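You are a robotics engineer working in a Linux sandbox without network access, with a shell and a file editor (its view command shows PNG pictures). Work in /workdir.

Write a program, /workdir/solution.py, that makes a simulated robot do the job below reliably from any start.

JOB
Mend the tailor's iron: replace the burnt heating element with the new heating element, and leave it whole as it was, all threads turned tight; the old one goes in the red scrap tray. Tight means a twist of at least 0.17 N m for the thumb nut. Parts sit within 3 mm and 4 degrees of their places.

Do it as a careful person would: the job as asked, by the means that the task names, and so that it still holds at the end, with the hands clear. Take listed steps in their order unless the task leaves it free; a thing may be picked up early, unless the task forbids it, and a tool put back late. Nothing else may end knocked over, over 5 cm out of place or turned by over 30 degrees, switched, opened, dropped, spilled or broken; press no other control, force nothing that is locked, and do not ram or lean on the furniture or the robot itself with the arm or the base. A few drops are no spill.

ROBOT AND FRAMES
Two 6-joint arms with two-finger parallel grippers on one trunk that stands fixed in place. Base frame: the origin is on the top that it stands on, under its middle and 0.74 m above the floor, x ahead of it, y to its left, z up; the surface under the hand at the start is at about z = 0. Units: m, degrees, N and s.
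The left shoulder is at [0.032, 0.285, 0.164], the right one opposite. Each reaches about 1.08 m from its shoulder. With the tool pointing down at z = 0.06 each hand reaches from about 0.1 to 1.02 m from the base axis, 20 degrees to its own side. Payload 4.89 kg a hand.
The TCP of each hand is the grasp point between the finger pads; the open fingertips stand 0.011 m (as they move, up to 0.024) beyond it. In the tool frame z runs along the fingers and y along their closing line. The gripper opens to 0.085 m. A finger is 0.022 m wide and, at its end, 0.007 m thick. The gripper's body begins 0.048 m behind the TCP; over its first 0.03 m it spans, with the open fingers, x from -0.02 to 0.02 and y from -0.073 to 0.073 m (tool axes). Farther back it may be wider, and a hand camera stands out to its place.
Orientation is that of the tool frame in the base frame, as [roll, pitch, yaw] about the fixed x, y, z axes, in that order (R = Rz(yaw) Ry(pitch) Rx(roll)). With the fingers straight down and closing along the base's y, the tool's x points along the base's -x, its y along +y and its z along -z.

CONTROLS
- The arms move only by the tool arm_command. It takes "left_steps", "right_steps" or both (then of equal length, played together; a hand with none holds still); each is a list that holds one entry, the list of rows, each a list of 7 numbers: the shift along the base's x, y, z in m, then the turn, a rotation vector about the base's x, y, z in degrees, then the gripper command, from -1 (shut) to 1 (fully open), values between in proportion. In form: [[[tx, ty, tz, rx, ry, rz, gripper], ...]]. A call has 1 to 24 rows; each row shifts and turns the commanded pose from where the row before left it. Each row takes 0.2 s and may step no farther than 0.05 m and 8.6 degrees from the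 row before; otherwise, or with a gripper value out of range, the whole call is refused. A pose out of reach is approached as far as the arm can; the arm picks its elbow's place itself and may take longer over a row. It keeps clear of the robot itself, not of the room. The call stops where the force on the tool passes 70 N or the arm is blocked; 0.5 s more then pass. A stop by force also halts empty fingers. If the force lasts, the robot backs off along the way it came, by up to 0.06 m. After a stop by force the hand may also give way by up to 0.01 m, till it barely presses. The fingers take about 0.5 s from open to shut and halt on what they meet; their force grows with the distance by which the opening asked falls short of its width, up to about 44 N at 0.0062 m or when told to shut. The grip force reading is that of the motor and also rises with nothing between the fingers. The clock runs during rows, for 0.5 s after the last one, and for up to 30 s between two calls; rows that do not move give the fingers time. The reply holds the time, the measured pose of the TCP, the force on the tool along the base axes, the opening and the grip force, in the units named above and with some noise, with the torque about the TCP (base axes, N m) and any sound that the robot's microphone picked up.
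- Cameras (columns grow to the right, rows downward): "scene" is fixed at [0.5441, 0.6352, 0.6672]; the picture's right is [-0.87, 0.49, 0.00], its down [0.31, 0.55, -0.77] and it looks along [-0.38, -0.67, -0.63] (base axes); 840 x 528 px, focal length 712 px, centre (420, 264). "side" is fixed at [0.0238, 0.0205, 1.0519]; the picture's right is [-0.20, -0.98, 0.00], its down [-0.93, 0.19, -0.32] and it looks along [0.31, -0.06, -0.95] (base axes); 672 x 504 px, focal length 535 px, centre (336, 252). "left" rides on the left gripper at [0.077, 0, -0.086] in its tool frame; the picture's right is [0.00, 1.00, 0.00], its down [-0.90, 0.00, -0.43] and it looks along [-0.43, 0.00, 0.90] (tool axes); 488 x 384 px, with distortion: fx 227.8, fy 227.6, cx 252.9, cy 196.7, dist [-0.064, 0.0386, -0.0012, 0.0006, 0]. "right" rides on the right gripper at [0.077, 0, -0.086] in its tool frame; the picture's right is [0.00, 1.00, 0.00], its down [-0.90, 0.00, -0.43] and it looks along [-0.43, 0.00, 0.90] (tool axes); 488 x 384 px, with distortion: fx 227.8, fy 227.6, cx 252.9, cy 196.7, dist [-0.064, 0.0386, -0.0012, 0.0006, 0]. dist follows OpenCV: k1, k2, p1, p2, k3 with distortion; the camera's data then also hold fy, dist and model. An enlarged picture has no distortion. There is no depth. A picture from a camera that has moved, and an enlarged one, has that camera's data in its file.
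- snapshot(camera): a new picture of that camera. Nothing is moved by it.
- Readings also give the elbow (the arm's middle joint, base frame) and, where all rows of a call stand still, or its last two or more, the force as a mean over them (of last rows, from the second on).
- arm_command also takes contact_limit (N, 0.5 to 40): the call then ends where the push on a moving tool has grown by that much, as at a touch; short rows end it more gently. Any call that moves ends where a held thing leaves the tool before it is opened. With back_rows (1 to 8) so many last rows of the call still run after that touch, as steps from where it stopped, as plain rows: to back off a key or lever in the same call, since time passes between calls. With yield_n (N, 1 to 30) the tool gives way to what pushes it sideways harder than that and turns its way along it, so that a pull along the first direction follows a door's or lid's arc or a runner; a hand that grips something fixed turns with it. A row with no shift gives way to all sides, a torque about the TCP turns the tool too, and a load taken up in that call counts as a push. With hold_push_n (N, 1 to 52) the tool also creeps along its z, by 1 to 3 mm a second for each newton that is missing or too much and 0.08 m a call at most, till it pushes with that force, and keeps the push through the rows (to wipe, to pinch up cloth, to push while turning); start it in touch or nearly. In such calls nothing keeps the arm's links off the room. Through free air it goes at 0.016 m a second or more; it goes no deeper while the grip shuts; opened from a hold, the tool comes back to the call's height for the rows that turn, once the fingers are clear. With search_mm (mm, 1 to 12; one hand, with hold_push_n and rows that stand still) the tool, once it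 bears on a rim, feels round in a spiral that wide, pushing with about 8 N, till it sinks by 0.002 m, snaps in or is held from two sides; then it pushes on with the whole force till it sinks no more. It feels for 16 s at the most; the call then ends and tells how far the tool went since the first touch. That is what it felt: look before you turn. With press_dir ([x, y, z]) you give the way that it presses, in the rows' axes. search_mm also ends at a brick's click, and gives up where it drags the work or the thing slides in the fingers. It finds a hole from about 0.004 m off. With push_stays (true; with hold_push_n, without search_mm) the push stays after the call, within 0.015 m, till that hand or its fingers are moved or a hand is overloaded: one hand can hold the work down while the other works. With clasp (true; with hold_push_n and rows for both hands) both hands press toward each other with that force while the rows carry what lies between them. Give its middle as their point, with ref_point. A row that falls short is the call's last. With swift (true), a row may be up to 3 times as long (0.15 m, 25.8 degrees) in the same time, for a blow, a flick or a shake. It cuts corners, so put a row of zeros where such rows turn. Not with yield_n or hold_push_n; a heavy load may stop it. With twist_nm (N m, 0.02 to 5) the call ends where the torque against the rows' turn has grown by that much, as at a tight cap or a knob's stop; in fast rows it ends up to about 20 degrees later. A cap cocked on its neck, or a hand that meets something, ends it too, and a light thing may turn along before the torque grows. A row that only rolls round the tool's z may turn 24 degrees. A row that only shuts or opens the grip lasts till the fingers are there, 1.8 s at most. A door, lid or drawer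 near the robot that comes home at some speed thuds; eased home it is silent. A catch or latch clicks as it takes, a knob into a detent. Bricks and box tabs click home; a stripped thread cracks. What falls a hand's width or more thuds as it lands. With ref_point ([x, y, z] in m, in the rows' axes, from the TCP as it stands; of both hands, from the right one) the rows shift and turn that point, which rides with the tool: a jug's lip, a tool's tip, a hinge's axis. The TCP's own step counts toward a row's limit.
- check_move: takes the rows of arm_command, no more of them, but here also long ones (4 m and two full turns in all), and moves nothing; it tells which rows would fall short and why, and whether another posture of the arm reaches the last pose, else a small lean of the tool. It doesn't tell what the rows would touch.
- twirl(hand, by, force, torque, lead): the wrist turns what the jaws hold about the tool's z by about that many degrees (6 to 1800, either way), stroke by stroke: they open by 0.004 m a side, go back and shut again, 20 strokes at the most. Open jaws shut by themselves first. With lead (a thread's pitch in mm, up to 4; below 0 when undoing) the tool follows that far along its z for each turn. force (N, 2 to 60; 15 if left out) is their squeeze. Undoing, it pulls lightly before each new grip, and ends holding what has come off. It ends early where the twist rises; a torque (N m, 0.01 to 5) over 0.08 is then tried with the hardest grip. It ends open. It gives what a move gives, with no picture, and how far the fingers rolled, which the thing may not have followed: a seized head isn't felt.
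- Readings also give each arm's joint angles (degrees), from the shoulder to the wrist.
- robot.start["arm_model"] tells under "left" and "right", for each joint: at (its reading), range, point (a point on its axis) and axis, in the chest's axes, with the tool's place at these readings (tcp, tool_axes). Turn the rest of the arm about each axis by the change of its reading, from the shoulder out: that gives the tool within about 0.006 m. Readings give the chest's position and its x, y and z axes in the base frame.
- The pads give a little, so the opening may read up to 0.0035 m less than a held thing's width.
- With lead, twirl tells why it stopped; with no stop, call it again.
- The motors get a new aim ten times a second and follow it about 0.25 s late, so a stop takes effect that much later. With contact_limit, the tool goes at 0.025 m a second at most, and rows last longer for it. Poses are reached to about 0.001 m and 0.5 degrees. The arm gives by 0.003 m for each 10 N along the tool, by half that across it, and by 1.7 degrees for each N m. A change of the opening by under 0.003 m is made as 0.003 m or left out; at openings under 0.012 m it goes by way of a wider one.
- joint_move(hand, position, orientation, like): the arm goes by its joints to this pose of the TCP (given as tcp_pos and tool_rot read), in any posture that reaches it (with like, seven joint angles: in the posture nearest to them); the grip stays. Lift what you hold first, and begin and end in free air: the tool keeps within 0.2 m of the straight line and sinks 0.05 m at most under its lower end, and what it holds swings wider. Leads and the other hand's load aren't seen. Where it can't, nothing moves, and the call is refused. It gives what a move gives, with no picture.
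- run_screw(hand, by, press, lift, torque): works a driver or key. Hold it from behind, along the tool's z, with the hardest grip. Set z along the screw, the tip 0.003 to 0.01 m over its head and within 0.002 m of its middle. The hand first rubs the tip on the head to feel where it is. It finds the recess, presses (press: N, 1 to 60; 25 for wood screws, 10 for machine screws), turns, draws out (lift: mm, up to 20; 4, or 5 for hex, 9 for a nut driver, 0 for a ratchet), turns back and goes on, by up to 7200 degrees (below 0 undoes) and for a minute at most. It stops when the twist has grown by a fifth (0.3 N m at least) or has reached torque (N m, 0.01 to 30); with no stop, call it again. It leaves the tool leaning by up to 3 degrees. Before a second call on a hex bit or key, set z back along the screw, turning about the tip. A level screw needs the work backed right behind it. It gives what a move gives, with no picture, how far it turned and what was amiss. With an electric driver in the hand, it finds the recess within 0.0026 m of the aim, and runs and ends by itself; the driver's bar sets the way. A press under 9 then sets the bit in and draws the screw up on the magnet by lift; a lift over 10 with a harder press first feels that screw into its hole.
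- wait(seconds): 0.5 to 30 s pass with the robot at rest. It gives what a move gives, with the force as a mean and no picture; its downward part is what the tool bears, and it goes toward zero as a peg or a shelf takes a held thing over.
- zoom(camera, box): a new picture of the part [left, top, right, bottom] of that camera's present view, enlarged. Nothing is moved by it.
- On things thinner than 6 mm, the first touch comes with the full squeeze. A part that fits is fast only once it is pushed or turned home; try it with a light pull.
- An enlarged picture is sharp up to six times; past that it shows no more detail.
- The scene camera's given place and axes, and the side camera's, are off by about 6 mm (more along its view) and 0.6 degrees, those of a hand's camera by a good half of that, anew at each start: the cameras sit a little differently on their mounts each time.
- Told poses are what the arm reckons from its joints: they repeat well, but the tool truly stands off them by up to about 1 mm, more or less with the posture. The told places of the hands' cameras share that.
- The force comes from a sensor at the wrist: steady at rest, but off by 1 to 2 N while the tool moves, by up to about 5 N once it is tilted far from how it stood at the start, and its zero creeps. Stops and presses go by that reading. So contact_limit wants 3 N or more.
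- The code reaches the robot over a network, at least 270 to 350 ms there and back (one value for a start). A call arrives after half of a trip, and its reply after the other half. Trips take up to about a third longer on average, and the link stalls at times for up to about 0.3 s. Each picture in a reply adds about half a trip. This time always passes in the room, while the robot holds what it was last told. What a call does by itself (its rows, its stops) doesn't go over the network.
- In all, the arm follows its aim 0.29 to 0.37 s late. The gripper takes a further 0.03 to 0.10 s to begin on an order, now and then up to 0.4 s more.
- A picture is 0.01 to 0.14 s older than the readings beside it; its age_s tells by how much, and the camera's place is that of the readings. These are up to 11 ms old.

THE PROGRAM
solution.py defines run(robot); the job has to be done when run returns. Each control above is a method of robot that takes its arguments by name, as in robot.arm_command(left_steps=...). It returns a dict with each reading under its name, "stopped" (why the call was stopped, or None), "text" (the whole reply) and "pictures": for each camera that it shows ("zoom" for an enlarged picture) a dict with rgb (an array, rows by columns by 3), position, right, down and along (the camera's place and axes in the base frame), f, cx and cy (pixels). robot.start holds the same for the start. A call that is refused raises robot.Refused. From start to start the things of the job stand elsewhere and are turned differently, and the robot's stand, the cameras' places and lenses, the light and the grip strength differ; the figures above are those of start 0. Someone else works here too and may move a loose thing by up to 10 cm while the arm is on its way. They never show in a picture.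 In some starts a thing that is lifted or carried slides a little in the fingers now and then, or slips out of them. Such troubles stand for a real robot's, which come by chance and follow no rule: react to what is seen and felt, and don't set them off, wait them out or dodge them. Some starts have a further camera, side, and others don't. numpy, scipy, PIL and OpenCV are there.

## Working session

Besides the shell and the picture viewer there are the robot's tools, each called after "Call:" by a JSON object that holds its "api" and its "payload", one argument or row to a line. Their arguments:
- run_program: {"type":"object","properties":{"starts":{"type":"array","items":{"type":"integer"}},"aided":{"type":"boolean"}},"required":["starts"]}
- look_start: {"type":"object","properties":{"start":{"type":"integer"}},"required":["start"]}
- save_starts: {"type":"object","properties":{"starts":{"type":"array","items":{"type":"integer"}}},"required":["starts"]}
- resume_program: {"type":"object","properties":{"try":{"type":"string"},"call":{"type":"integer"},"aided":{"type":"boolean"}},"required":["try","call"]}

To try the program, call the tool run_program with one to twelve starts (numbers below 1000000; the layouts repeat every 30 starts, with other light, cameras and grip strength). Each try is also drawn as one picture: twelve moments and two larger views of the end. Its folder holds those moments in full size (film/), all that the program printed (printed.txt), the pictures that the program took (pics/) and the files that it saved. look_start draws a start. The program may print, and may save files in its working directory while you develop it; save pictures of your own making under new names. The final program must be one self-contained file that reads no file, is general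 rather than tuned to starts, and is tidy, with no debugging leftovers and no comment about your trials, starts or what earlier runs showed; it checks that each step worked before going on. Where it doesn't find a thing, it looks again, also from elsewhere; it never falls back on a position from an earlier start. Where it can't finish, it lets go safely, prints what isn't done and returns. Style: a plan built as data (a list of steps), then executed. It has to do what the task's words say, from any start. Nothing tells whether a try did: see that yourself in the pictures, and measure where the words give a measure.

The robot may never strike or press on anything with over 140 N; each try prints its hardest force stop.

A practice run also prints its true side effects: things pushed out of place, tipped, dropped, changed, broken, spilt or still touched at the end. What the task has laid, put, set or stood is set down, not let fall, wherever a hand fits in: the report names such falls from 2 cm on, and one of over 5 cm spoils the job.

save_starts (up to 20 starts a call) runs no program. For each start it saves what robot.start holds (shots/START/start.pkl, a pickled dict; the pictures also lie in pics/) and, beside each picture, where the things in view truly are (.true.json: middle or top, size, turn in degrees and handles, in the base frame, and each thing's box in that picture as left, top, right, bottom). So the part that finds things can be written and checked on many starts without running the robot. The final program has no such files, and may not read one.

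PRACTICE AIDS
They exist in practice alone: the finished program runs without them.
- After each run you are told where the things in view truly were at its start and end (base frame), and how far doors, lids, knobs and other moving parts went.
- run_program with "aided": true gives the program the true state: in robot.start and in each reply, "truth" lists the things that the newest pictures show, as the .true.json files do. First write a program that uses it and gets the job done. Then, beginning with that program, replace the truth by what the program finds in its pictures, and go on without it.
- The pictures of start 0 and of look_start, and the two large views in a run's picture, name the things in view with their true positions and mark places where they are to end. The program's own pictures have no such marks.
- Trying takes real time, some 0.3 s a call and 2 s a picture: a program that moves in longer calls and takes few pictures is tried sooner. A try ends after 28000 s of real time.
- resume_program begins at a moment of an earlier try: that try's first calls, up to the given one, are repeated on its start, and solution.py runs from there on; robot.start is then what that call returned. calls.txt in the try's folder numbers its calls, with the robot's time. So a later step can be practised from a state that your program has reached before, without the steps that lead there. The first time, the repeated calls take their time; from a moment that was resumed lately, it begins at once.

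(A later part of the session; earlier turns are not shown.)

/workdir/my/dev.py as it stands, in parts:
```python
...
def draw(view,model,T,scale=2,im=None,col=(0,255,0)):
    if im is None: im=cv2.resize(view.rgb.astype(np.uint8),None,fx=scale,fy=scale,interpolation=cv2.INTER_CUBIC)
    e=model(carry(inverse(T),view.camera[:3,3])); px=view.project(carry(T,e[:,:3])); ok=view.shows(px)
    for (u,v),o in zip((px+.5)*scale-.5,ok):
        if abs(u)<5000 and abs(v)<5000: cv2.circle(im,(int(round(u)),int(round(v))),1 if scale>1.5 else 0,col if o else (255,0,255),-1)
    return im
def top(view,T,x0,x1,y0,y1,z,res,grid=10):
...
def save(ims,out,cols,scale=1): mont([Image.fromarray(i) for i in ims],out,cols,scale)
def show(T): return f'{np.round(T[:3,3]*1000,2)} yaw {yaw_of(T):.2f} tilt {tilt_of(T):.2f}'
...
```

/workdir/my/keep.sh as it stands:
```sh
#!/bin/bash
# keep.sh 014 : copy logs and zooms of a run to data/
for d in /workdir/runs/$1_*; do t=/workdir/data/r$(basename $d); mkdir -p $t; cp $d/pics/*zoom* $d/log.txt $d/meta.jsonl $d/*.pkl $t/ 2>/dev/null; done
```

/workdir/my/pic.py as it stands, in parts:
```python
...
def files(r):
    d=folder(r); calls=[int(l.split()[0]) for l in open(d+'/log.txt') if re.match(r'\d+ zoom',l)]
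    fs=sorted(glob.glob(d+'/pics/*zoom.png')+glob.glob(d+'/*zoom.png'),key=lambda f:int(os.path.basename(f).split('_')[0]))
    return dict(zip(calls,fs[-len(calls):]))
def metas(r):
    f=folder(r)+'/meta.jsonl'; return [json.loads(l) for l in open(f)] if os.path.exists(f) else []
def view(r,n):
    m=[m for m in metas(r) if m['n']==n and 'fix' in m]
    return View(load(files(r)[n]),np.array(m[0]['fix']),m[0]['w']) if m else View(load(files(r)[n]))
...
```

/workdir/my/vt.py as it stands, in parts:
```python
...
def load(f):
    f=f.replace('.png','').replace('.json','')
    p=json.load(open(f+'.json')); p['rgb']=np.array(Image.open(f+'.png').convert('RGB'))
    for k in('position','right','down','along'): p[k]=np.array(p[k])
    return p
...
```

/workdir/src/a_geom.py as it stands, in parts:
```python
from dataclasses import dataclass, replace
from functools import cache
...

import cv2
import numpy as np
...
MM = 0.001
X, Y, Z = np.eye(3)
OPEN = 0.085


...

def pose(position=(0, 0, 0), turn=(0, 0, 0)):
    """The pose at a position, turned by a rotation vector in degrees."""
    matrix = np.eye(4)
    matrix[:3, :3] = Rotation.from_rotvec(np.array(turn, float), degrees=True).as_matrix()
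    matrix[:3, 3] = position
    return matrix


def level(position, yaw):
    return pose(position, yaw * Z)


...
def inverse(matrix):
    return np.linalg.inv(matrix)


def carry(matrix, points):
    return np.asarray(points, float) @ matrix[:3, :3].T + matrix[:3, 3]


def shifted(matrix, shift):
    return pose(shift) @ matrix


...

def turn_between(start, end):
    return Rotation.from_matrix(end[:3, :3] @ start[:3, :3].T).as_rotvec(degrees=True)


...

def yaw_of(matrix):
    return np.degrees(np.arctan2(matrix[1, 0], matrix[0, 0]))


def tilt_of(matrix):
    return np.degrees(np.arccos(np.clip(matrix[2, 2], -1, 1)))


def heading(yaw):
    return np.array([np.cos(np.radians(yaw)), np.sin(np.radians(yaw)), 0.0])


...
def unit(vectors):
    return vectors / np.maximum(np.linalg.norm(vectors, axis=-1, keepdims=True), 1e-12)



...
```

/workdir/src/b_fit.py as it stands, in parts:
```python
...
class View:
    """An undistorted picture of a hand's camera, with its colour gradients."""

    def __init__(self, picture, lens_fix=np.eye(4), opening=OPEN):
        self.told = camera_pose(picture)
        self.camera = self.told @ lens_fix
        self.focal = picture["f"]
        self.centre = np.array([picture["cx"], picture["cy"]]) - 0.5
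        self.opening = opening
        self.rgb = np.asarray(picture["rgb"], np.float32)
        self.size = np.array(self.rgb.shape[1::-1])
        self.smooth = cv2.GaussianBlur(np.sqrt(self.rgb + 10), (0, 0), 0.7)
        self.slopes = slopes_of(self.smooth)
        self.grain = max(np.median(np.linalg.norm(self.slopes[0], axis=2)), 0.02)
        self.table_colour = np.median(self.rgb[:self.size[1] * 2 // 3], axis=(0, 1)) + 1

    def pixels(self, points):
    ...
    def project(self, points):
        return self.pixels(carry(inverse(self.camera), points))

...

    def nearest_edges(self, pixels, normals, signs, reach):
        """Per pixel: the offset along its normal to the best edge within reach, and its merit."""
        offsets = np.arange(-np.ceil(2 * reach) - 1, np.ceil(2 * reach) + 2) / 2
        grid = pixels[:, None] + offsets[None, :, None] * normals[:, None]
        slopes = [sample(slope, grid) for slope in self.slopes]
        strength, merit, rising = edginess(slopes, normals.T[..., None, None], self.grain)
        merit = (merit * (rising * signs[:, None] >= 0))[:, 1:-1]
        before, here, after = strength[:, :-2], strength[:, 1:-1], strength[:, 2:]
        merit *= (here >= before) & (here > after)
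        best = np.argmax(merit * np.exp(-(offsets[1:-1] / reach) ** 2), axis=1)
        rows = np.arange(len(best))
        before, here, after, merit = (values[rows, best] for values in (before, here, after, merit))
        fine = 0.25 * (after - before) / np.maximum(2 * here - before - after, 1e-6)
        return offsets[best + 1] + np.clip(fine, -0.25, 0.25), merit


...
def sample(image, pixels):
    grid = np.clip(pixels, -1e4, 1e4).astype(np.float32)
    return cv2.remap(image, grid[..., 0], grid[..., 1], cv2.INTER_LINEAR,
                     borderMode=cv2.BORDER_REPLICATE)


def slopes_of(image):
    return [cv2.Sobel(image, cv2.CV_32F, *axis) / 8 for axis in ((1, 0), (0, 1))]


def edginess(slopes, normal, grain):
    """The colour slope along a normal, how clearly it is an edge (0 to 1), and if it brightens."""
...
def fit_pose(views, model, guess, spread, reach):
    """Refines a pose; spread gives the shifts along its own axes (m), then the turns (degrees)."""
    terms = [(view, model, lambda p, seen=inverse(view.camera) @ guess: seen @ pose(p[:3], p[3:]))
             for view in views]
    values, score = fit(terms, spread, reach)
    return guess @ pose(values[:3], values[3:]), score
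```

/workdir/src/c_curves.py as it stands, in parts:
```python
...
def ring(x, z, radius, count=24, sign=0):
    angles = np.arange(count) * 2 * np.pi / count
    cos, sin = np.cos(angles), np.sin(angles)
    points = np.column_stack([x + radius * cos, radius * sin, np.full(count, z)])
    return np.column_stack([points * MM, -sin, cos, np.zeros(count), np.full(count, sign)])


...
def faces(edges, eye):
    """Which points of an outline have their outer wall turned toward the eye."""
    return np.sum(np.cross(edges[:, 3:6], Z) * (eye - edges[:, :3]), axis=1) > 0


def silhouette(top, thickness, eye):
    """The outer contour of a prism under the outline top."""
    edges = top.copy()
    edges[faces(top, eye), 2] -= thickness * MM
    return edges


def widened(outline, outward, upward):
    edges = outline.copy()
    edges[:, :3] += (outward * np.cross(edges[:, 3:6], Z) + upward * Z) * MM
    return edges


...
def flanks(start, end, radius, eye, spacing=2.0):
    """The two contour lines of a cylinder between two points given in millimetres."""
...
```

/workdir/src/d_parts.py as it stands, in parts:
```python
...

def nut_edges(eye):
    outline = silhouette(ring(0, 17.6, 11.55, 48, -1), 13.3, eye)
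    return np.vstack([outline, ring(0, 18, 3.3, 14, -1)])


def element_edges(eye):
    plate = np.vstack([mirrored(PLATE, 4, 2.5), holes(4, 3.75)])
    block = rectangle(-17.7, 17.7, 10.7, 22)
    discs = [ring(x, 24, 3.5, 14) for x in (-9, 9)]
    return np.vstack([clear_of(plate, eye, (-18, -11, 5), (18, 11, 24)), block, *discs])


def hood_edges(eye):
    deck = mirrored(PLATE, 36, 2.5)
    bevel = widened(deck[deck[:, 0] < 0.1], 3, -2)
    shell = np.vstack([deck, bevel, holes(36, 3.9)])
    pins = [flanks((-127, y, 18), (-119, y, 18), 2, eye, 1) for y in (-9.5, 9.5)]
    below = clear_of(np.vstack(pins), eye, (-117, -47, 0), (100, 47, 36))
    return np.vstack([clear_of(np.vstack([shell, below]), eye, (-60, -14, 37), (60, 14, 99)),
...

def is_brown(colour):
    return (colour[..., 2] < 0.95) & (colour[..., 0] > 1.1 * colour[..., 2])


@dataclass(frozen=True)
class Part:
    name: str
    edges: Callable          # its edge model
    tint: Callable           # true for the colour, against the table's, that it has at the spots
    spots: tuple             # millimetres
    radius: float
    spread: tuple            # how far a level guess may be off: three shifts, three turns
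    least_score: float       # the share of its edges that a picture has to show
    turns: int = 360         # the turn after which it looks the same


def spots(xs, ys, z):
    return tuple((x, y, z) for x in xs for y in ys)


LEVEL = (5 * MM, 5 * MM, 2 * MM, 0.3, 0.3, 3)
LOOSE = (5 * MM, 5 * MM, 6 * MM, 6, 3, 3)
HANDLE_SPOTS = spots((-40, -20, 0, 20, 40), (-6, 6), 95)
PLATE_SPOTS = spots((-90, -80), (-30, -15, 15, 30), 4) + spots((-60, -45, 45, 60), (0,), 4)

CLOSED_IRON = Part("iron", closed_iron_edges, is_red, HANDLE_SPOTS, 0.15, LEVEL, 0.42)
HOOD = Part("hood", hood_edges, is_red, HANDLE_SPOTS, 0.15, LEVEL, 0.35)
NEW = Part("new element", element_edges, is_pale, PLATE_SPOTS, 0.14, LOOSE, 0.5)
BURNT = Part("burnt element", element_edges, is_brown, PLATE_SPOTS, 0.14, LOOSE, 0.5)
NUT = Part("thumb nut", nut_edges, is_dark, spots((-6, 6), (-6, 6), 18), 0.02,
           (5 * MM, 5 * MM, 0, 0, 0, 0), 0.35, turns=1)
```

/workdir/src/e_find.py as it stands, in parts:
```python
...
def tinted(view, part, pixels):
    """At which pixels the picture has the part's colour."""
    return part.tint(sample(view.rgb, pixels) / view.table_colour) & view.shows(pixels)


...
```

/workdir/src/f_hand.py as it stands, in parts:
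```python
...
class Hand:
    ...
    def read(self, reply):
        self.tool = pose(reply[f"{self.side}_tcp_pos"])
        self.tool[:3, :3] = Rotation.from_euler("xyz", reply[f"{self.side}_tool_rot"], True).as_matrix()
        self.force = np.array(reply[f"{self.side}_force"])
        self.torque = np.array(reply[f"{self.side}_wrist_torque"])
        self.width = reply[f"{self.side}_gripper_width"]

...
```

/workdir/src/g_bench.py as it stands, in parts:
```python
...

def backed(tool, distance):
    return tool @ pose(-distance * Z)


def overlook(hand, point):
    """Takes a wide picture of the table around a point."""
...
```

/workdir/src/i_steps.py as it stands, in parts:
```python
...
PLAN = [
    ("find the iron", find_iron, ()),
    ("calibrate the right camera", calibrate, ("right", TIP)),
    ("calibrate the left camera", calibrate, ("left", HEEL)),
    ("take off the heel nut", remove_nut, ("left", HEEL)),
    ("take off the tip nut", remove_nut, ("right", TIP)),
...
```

```bash
cd /workdir; my/keep.sh 023; my/keep.sh 024; cd my; rm -f /tmp/m.png; python3 - <<'E'
from pic import *
ims=[]
for r in ('023_start16','024_start21'):
    ks=list(files(r)); print(ks)
    for n in ks[1:2]+ks[3:]:
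        v=view(r,n); ims.append(np.clip((v.rgb/255)**0.6*280,0,255).astype(np.uint8))
save(ims,'/tmp/m.png',5,.75)
E
```

```text
[3, 4, 5, 7, 9, 11, 13]
[3, 4, 5, 7, 9, 11, 13]
```

View /tmp/m.png

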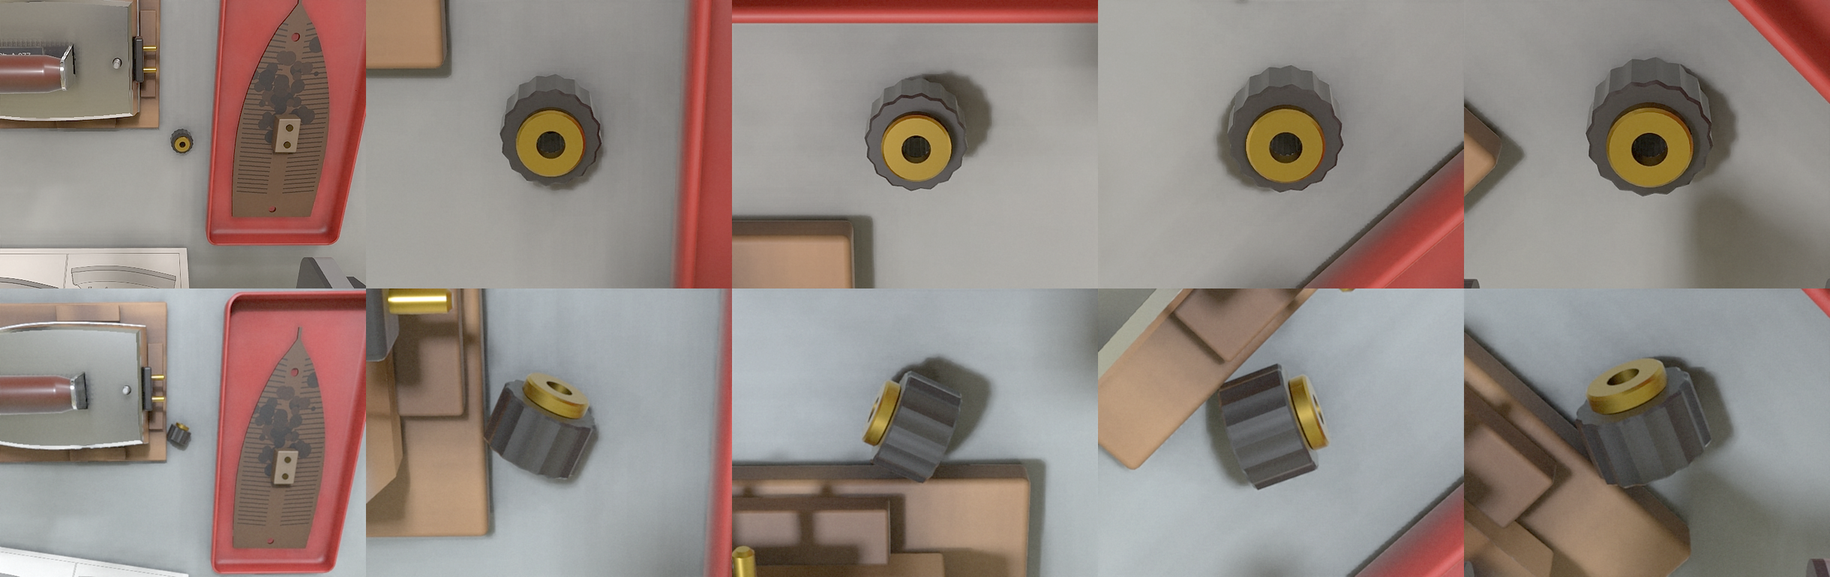

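```bash
cd /workdir
cd my; python3 - <<'E'
from pic import *
import pickle
I=level((.2897,.0338,0),-90)
ims=[top(view('014_start16',n),I,-150,170,-85,85,z,.25,10) for n,z in ((10,24),(24,24))]
save(ims,'/tmp/m.png',1,1)
kit={}
for s in range(30):
    for f in glob.glob(f'/workdir/shots/{s}/pics/*.true.json'):
        T=json.load(open(f))['things']; h=[t for t in T if t['name']=='iron hood']
        if not h: continue
        h=np.array(h[0]['centre'])
        for t in T:
            if 'centre' in t and t['centre'][1]-h[1]>.4: kit.setdefault(t['name'],set()).add((round(t['centre'][0]-h[0],2),round(t['centre'][1]-h[1]+.009,2),tuple(t['size']),t['foot_top_z'][1]))
for k,v in kit.items(): print(k,sorted(v)[:2],len(v))
E
cd ..; grep -h -B1 "measure_grip \(hood\|new\)" runs/014_start{2,16,21}/log.txt | grep refine | grep "2[4-9]\.[0-9]\] y" | cut -c1-100
```

```text
valve weight [(np.float64(0.05), np.float64(0.61), (0.028, 0.028, 0.033), 0.043)] 1
   # refine new element [290.8, -69.4, 25.8] y-89.8 t0.2 s0.82 sup [0.75 0.89] guess [291.1, -69.6, 
   # refine hood [290.7, -67.8, 25.8] y-90.3 t0.2 s0.80 sup [0.46 0.71] guess [290.8, -69.0, 25.6] y
   # refine new element [291.0, 33.4, 25.8] y-89.8 t0.0 s0.77 sup [0.78 1.  ] guess [290.6, 33.3, 25
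   # refine hood [289.0, 32.5, 27.8] y-90.1 t0.4 s0.91 sup [0.44 0.8 ] guess [288.9, 32.7, 27.7] y-9
   # refine new element [241.1, 32.4, 25.5] y-89.9 t0.1 s0.81 sup [0.76 1.  ] guess [241.2, 32.5, 25
   # refine hood [240.8, 35.7, 26.3] y-89.2 t0.6 s0.74 sup [0.45 0.7 ] guess [240.1, 32.9, 25.6] y-8
```

View /tmp/m.png

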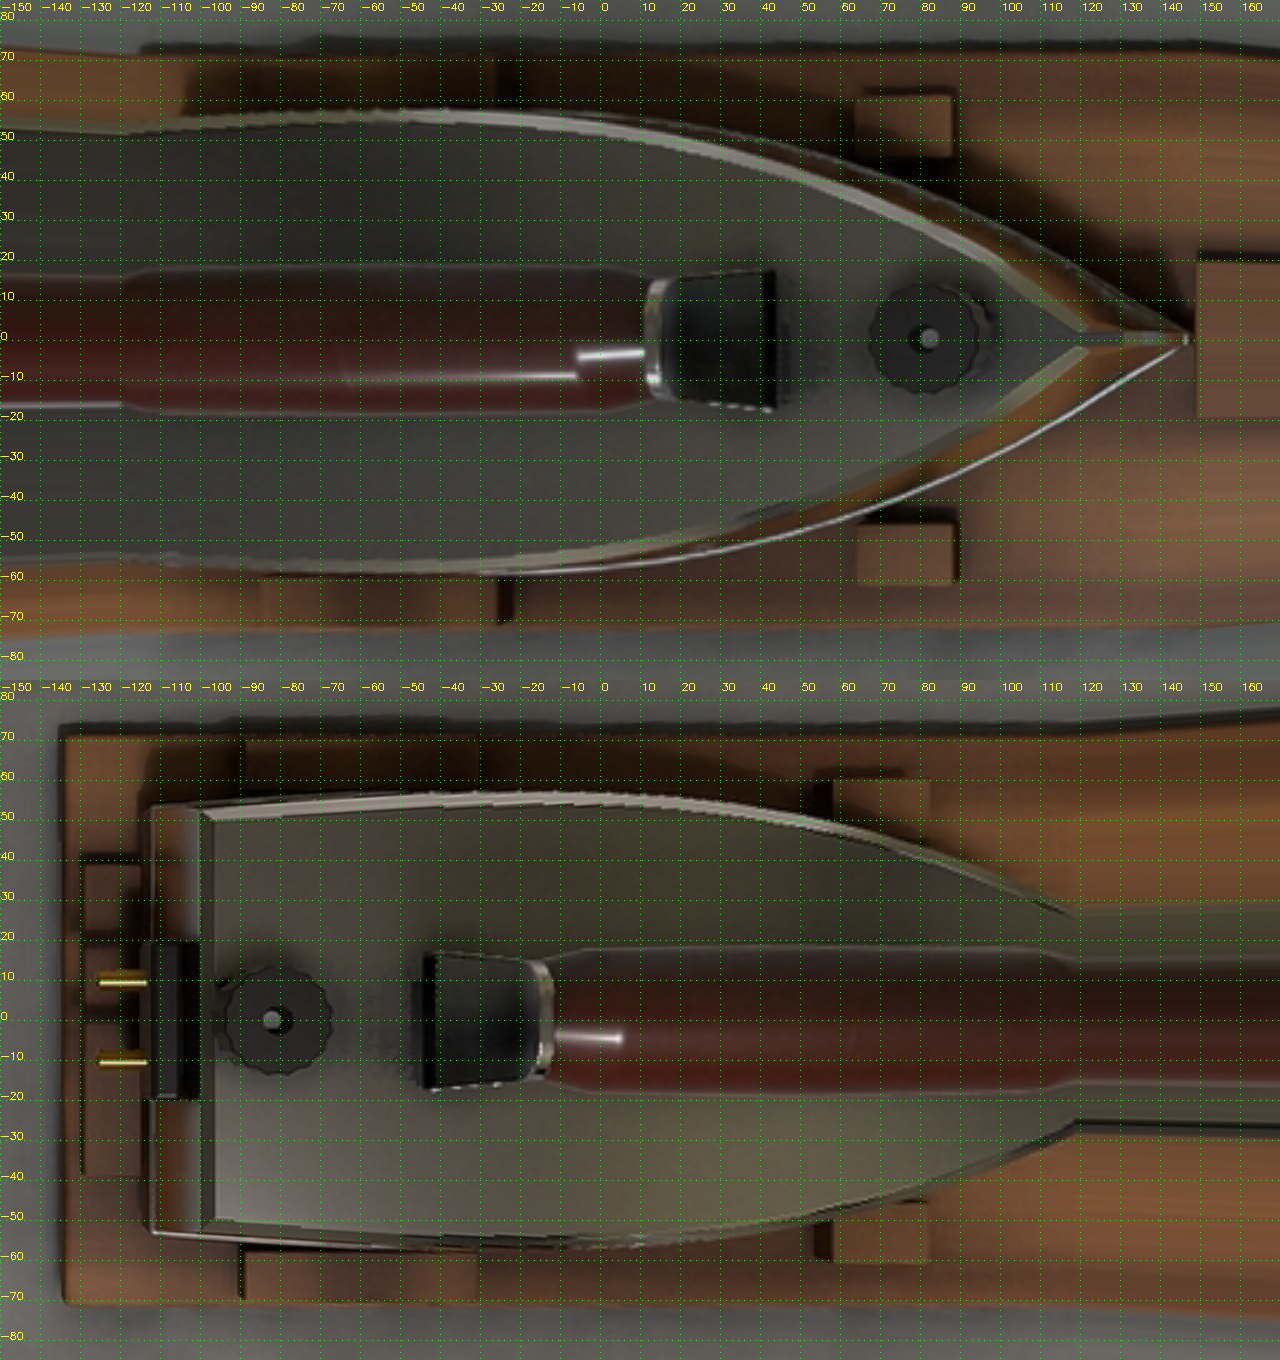

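View /workdir/start0/pics/000_scene.png

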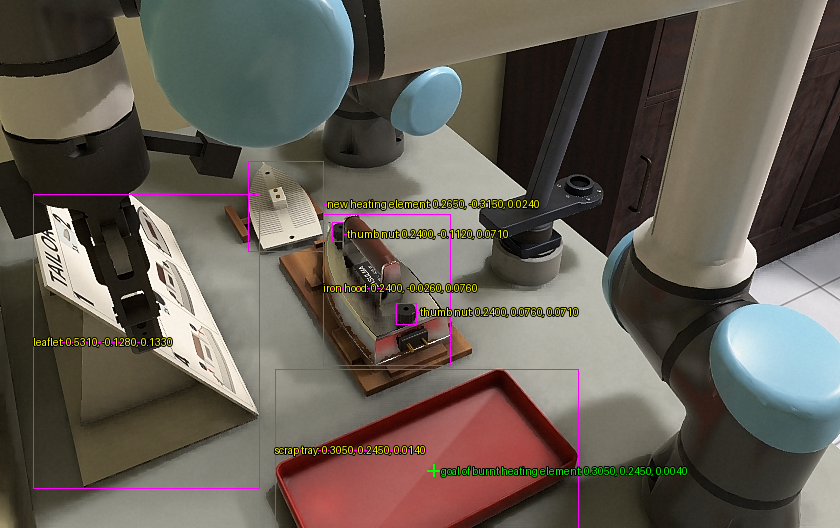

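```bash
cd /workdir; cp -r src data/src_v1; python3 - <<'E'
def sub(f,a,b):
    s=open(f).read(); assert a in s,(f,a); open(f,'w').write(s.replace(a,b))
def between(f,a,b,new):
    s=open(f).read(); i=s.index(a); j=s.index(b,i) if b else len(s); open(f,'w').write(s[:i]+new+s[j:])
f='src/a_geom.py'
between(f,'from dataclasses','import cv2','''"""Mends the tailor's iron: takes it apart, swaps the heating element and screws it together again.

Parts are found by laying edge models on the pictures of the hands' cameras, which are first
calibrated on the iron itself. PLAN lists the steps. Each step begins by finding its part, wherever
that lies, and ends by checking its result, so a step that goes wrong is simply taken again.
"""
from contextlib import suppress
from dataclasses import dataclass, field, replace
from functools import cache
from itertools import combinations_with_replacement, product
from typing import Callable

''')
sub(f,"OPEN = 0.085\n","ORIGIN = np.zeros(3)\nOPEN = 0.085\n")
sub(f,"def pose(position=(0, 0, 0), turn=(0, 0, 0)):","def pose(position=ORIGIN, turn=ORIGIN):")
sub(f,"def turn_between(",'''def backed(tool, distance):
    return tool @ pose(-distance * Z)


def turn_between(''')
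sub(f,"def yaw_of(",'''def flat_gap(first, second):
    """How far two poses lie apart as seen from above."""
    return np.linalg.norm((first - second)[:2, 3])


def yaw_of(''')
sub(f,"1e-12)\n\n\n\n","1e-12)\n\n\n")
f='src/b_fit.py'
sub(f,"def __init__(self, picture, lens_fix=np.eye(4), opening=OPEN):","def __init__(self, picture, lens_fix, opening, table_colour=None):")
sub(f,"        self.table_colour = np.median(self.rgb[:self.size[1] * 2 // 3], axis=(0, 1)) + 1\n",
"""        self.table_colour = table_colour
        if table_colour is None:
            self.table_colour = np.median(self.rgb[:self.size[1] * 2 // 3], axis=(0, 1)) + 1
""")
sub(f,"    def nearest_edges(",'''    def tinted(self, tint, points):
        """Which points of a grid show with a colour that, against the table's, passes the test."""
        pixels = self.project(points)
        return tint(sample(self.rgb, pixels) / self.table_colour) & self.shows(pixels)

    def nearest_edges(''')
f='src/c_curves.py'
between(f,'def silhouette(','def widened(','')
open(f,'a').write('''

def drum(low, high, radius, count, sign, eye):
    """The outer contour of a cylinder about z."""
    rims = ring(0, low, radius, count), ring(0, high, radius, count)
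    caps_show = eye[2] < low * MM, eye[2] > high * MM
    edges = np.vstack([*(rim[faces(rim, eye) != shows] for rim, shows in zip(rims, caps_show)),
                       flanks((0, 0, low), (0, 0, high), radius, eye, 2 * np.pi * radius / count)])
    inward = (low + high) / 2 * MM * Z - edges[:, :3]
    winding = np.sum(np.cross(edges[:, 3:6], inward) * (eye - edges[:, :3]), axis=1)
    edges[:, 6] = sign * np.sign(winding)
    return edges
''')
f='src/d_parts.py'
between(f,'def nut_edges','def element_edges','''def nut_edges(eye):
    """A dark knurled drum on a thinner brass foot."""
    knurl, foot = drum(4.3, 17.6, 11.55, 48, -1, eye), drum(0, 4, 7.7, 32, 0, eye)
    if eye[2] > 4.3 * MM:
        share = (4.3 * MM - foot[:, 2:3]) / (eye[2] - foot[:, 2:3])
        sight = foot[:, :3] + share * (eye - foot[:, :3])
        foot = foot[np.linalg.norm(sight[:, :2], axis=1) > 12 * MM]
    upward = unit(eye - 9 * MM * Z)[2]
    bore = ring(0, 18, 3.3, 14, -1) if upward > 0 else ring(0, 0, 3.3, 14, 1)
    return np.vstack([knurl, foot, bore] if abs(upward) > 0.3 else [knurl, foot])


def stud_edges(eye):
    """The end of a stud; z counts from the hood's deck."""
    return np.vstack([ring(0, 12, 2, 20), flanks((0, 0, 2), (0, 0, 10), 3, eye, 0.7)])


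''')
between(f,'def is_brown',None,'''def is_brown(colour):
    return (colour[..., 2] < 0.95) & (colour[..., 0] > 1.1 * colour[..., 2])


def is_brass(colour):
    return colour[..., :2].min(axis=-1) > 1.8 * colour[..., 2]


@dataclass(frozen=True)
class Part:
    name: str
    edges: Callable          # its edge model
    tint: Callable           # true for the colour, against the table's, that it has at the spots
    spots: np.ndarray
    radius: float
    spread: tuple            # how far a guess may be off: three shifts, three turns
    least_score: float       # the share of its edges that a picture has to show
    lyings: tuple            # groups of the poses, about the origin, in which it is looked for


def spots(xs, ys, z):
    return np.array([(x, y, z) for x in xs for y in ys]) * MM


def lyings(heights, tilts=(ORIGIN,), step=3, middle=0.0):
    """Poses with the part's middle at the heights, tilted by the turns, at yaws a step apart."""
    return [level(height * Z, yaw) @ pose(turn=tilt) @ pose(-middle * Z)
            for height, tilt, yaw in product(heights, tilts, range(0, 360, step))]


SOLE_TOP, BOARD_TOP, TRAY_FLOOR = 0.026, 0.012, 0.004
DECK, STUD_TOP = 0.036, 0.048                  # above the soleplate's top
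NUT_MIDDLE = 9 * MM

LEVEL = (5 * MM, 5 * MM, 2 * MM, 0.3, 0.3, 3)
LOOSE = (5 * MM, 5 * MM, 6 * MM, 6, 4, 3)
UPRIGHT = (5 * MM, 5 * MM, 0, 0, 0, 0)
HANDLE_SPOTS = spots((-40, -20, 0, 20, 40), (-6, 6), 95)
PLATE_SPOTS = np.vstack([spots((-90, -80), (-30, -15, 15, 30), 4), spots((-60, -45, 45, 60), [0], 4)])
FLAT_LYINGS = (lyings((0.006, 0.028, 0.05, 0.074)),
               lyings((0.025, 0.055), (14 * Y, -14 * Y, 25 * X, -25 * X)))
NUT_LYINGS = tuple(
    lyings(np.array([0, BOARD_TOP, SOLE_TOP + DECK]) + middle * MM, [tilt * Y], step, NUT_MIDDLE)
    for tilt, middle, step in ((0, 9, 360), (180, 9, 360), (90, 11, 15), (40, 13, 30), (140, 14, 30)))

CLOSED_IRON = Part("iron", closed_iron_edges, is_red, HANDLE_SPOTS, 0.15, LEVEL, 0.42,
                   (lyings([SOLE_TOP]),))
HOOD = Part("hood", hood_edges, is_red, HANDLE_SPOTS, 0.15, LOOSE, 0.4, FLAT_LYINGS)
NEW = Part("new element", element_edges, is_pale, PLATE_SPOTS, 0.14, LOOSE, 0.5, FLAT_LYINGS)
BURNT = Part("burnt element", element_edges, is_brown, PLATE_SPOTS, 0.14, LOOSE, 0.5, FLAT_LYINGS)
NUT = Part("thumb nut", nut_edges, is_dark, ring(0, 11, 9.5, 8)[:, :3], 0.02,
           (5 * MM, 5 * MM, 5 * MM, 12, 12, 0), 0.45, NUT_LYINGS)
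''')
open('src/e_find.py','w').write('''

# ------------------------------------------------------------------ finding parts in pictures

def square_grid(centre, cell, half):
    steps = np.arange(-half, half + 1) * cell
    return np.stack([*np.meshgrid(centre[0] + steps, centre[1] + steps),
                     np.zeros((len(steps),) * 2)], axis=-1)


class Chart:
    """A picture laid out on level layers around a point, for trying a part's poses all over it."""

    def __init__(self, view, part, near, radius):
        self.view, self.part = view, part
        self.cell = 1.25 * MM if part.radius < 0.05 else 2.5 * MM
        self.layer = 4 * self.cell
        self.free, self.rim = int(radius / self.cell) + 1, int(part.radius / self.cell) + 20
        self.grid = square_grid(near, self.cell, self.free + self.rim)
        self.eye = view.camera[:3, 3] - near * (X + Y)
        self.smooth = cv2.GaussianBlur(view.smooth, (0, 0), 0.4 * self.cell * view.focal / self.eye[2])
        self.maps = cache(self.layer_maps)

    def layer_maps(self, layer):
        """How well each cell suits the part's colour, and an edge of each heading and sign."""
        points = self.grid + layer * self.layer * Z
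        pixels = self.view.project(points)
        slopes, shows = slopes_of(sample(self.smooth, pixels)), self.view.shows(pixels)
        maps = {}
        for sector in range(8):
            _, merit, rising = edginess(slopes, heading(22.5 * sector), 0.05)
            outer, inner = (cv2.dilate((merit * (rising == way) * shows).astype(np.float32),
                                       np.ones((3, 3))) for way in (1, -1))
            maps[sector, -1] = maps[sector + 8, 1] = outer
            maps[sector, 1] = maps[sector + 8, -1] = inner
            maps[sector, 0] = maps[sector + 8, 0] = np.maximum(outer, inner)
        clutter = np.mean([maps[sector, 0] for sector in range(8)], axis=0)
        maps = {key: found - 0.7 * clutter for key, found in maps.items()}
        return maps | {"colour": self.view.tinted(self.part.tint, points).astype(np.float32)}

    def mean_over(self, points, keys):
        """For each shift of the points, the mean of what their maps hold under them."""
        layers = np.rint(points[:, 2:] / self.layer)
        rays = self.eye - points
        flat = points + rays * (layers * self.layer - points[:, 2:]) / rays[:, 2:]
        cells = np.clip(self.rim + np.rint(flat[:, :2] / self.cell).astype(int), 0, 2 * self.rim)
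        size = 2 * self.free + 1
        return sum(self.maps(layer)[key][row:row + size, column:column + size]
                   for layer, key, (column, row) in zip(layers[:, 0], keys, cells)) / len(points)

    def suits(self, lying):
        edges = self.part.edges(carry(inverse(lying), self.eye))
        edges = edges[::len(edges) // 100 + 1]
        points, ahead = carry(lying, edges[:, :3]), edges[:, 3:6] @ lying[:3, :3].T
        rays = self.eye - points
        ahead -= rays * ahead[:, 2:] / rays[:, 2:]
        sectors = np.rint((np.degrees(np.arctan2(ahead[:, 1], ahead[:, 0])) - 90) / 22.5) % 16
        colour = self.mean_over(carry(lying, self.part.spots), ["colour"] * len(self.part.spots))
        return self.mean_over(points, zip(sectors, edges[:, 6])) * np.minimum(colour, 0.6)

    def candidates(self, count):
        """For each group of the part's lyings, the poses that best suit the picture."""
        for group in self.part.lyings:
            best, which = np.zeros((2, 2 * self.free + 1, 2 * self.free + 1), np.float32)
            for index, lying in enumerate(group):
                score = self.suits(lying)
                which[score > best] = index
                best = np.maximum(best, score)
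            for _ in range(count):
                row, column = np.unravel_index(best.argmax(), best.shape)
                if best[row, column] > 0:
                    shift = self.grid[self.rim + row, self.rim + column]
                    yield shifted(group[int(which[row, column])], shift)
                cv2.circle(best, (int(column), int(row)), 4, 0, -1)


def best_of(fits):
    return max(fits, key=lambda result: result[1])


def refine(views, part, guess, spread, drops=(0,)):
    """The best fit of the part from the guess and from places beside and below it, with its score."""
    starts = [shifted(guess, -drop * Z) @ pose(3 * MM * way)
              for drop in drops for way in (ORIGIN, X, -X, Y, -Y)]
    return best_of(fit_pose(views, part.edges, start, spread, 5 * MM) for start in starts)


def is_shown(view, part, place, score):
    """Whether a fit is good and rests on enough of the part."""
    edges = part.edges(carry(inverse(place), view.camera[:3, 3]))
    seen = view.shows(view.project(carry(place, edges[:, :3]))).mean()
    return score >= part.least_score and seen >= 0.3


def has_colour(view, part, place):
    points = carry(place, part.spots)[None]
    return view.tinted(part.tint, points).sum() >= 0.5 * max(view.shows(view.project(points)).sum(), 1)


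def locate(view, part, near, radius):
    """The places within a radius of a point at which the part seems to lie, the likeliest first."""
    fits = [fit_pose([view], part.edges, guess, part.spread, 8 * MM)
            for guess in Chart(view, part, near, radius).candidates(6)]
    places = []
    for place, score in sorted(fits, key=lambda result: -result[1]):
        if (is_shown(view, part, place, score) and has_colour(view, part, place)
                and all(flat_gap(place, other) > 0.025 for other in places)):
            places.append(refine([view], part, place, part.spread)[0])
    return places


def identify(views, part, guess):
    """The pose of a part that lies near the guess in whatever way, from two pictures, or None."""
    guesses = [guess]
    for view in views:
        for lying in Chart(view, part, guess[:3, 3], 0.025).candidates(1):
            ray = unit(view.camera[:3, 3] - lying[:3, 3])
            guesses += [shifted(lying, step * ray) for step in (-8 * MM, 0, 8 * MM)]
    fits = [fit_pose(views, part.edges, start, part.spread, 6 * MM) for start in guesses]
    fits = [result for result in fits if part is not NUT or not has_brass_top(views, result[0])]
    if not fits:
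        return None
    place, score = refine(views, part, best_of(fits)[0], part.spread)
    return place if all(is_shown(view, part, place, score) for view in views) else None


def has_brass_top(views, place):
    """Whether a nut that seems upright shows its foot, and so lies upside down."""
    points = carry(place, ring(0, 18, 5.5, 12)[None, :, :3])
    return tilt_of(place) < 45 and np.mean([view.tinted(is_brass, points) for view in views]) > 0.3


def locate_tray(view, near):
    """The pose of the red tray, its x along its length, or None. A part may lie across it."""
    cell = 1.5 * MM
    grid = square_grid(near, cell, 260)
    red = view.tinted(is_red, grid + 0.027 * Z).astype(np.uint8)
    red = cv2.morphologyEx(red, cv2.MORPH_OPEN, np.ones((3, 3)))
    patches = cv2.findContours(red, cv2.RETR_EXTERNAL, cv2.CHAIN_APPROX_SIMPLE)[0]
    patches = sorted(patches, key=cv2.contourArea, reverse=True)[:4]
    for pair in combinations_with_replacement(patches, 2):
        centre, sides, angle = cv2.minAreaRect(np.vstack(pair))
        if np.allclose(np.sort(sides) * cell, (0.15, 0.29), atol=0.018):
            return level(grid[0, 0] + (*(np.array(centre) * cell), 0), angle + 90 * (sides[1] > sides[0]))
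    return None
''')
E
sed -i 's/return View(load(files(r)\[n\]),np.array(m\[0\]\[.fix.\]),m\[0\]\[.w.\]) if m else View(load(files(r)\[n\]))/return View(load(files(r)[n]),np.array(m[0]["fix"]),m[0]["w"],np.array(m[0]["tc"]) if m[0].get("tc") else None)/' my/pic.py
cd my; cat > t1.py <<'E'
from pic import *
import time
ims=[]
for r,r0,p in (('023_start16','014_start16',(.381,.190,0)),('024_start21','014_start21',(.285,.179,0))):
    fix=np.array([m for m in metas(r0) if 'fix' in m][-1]['fix']); F=files(r)
    w=View(load(F[3]),fix,OPEN); tc=w.table_colour
    V={n:View(load(F[n]),fix,.044,tc) for n in F}; print(tc,[np.round(np.median(V[n].rgb,axis=(0,1))) for n in F])
    t=time.time(); L=locate(V[4],NUT,np.array(p)+(.03,-.02,0),.12); print([show(l) for l in L],time.time()-t)
    for pair in ((7,9),(11,13),(9,11)):
        t=time.time(); T=identify([V[n] for n in pair],NUT,L[0]); print(pair,show(T),np.round(carry(T,9*MM*Z)*1e3,1),fit_pose([V[n] for n in pair],NUT.edges,T,NUT.spread,MM)[1],time.time()-t)
    im=draw(V[4],NUT.edges,L[0],1); ims+= [im]+[draw(V[n],NUT.edges,T,1) for n in (9,11)]
save(ims,'/tmp/m.png',3,1)
E
rm -f /tmp/m.png; python3 t1.py
```

```text
[100.  95.  90.] [array([92., 83., 74.], dtype=float32), array([92., 67., 57.], dtype=float32), array([100.,  82.,  74.], dtype=float32), array([92., 82., 78.], dtype=float32), array([105.,  98.,  94.], dtype=float32), array([98., 93., 90.], dtype=float32), array([87., 81., 78.], dtype=float32)]
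['[381.35 190.92  16.16] yaw -179.99 tilt 178.73', '[307.58 164.69  71.44] yaw -90.02 tilt 88.85', '[353.37 185.62  85.33] yaw -178.96 tilt 154.48'] 4.014997720718384
(7, 9) [380.75 190.19  17.45] yaw -180.00 tilt 179.18 [380.7 190.3   8.4] 0.8964253147937161 3.1490986347198486
(11, 13) [380.62 190.46  18.08] yaw -179.99 tilt 178.47 [380.5 190.7   9.1] 0.9334340707663813 3.59340238571167
(9, 11) [380.7  190.49  18.03] yaw -180.00 tilt 178.37 [380.5 190.7   9. ] 0.9247372568610116 3.242387056350708
[105. 106. 107.] [array([97., 95., 90.], dtype=float32), array([108.,  82.,  74.], dtype=float32), array([115.,  92.,  84.], dtype=float32), array([99., 95., 95.], dtype=float32), array([102.,  99., 100.], dtype=float32), array([105., 106., 109.], dtype=float32), array([74., 60., 48.], dtype=float32)]
['[291.73 131.1   18.98] yaw 2.42 tilt 81.28', '[280.35 175.93  60.92] yaw 0.10 tilt 5.17', '[250.14  64.92   7.77] yaw -88.46 tilt 102.71', '[264.53 153.07  78.37] yaw 179.98 tilt 177.86'] 3.9127891063690186
(7, 9) [268.9  166.13  21.32] yaw 89.92 tilt 91.82 [268.8 157.1  21. ] 0.5203753255499567 3.084808111190796
(11, 13) [272.58 160.41   9.42] yaw -89.23 tilt 46.78 [271.  154.1  15.6] 0.479766431051276 2.929841995239258Traceback (most recent call last):
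  File "/workdir/my/t1.py", line 10, in <module>
    t=time.time(); T=identify([V[n] for n in pair],NUT,L[0]); print(pair,show(T),np.round(carry(T,9*MM*Z)*1e3,1),fit_pose([V[n] for n in pair],NUT.edges,T,NUT.spread,MM)[1],time.time()-t)
                                                                         ~~~~^^^
  File "/workdir/my/dev.py", line 22, in show
    def show(T): return f'{np.round(T[:3,3]*1000,2)} yaw {yaw_of(T):.2f} tilt {tilt_of(T):.2f}'
                                    ~^^^^^^
TypeError: 'NoneType' object is not subscriptable
```

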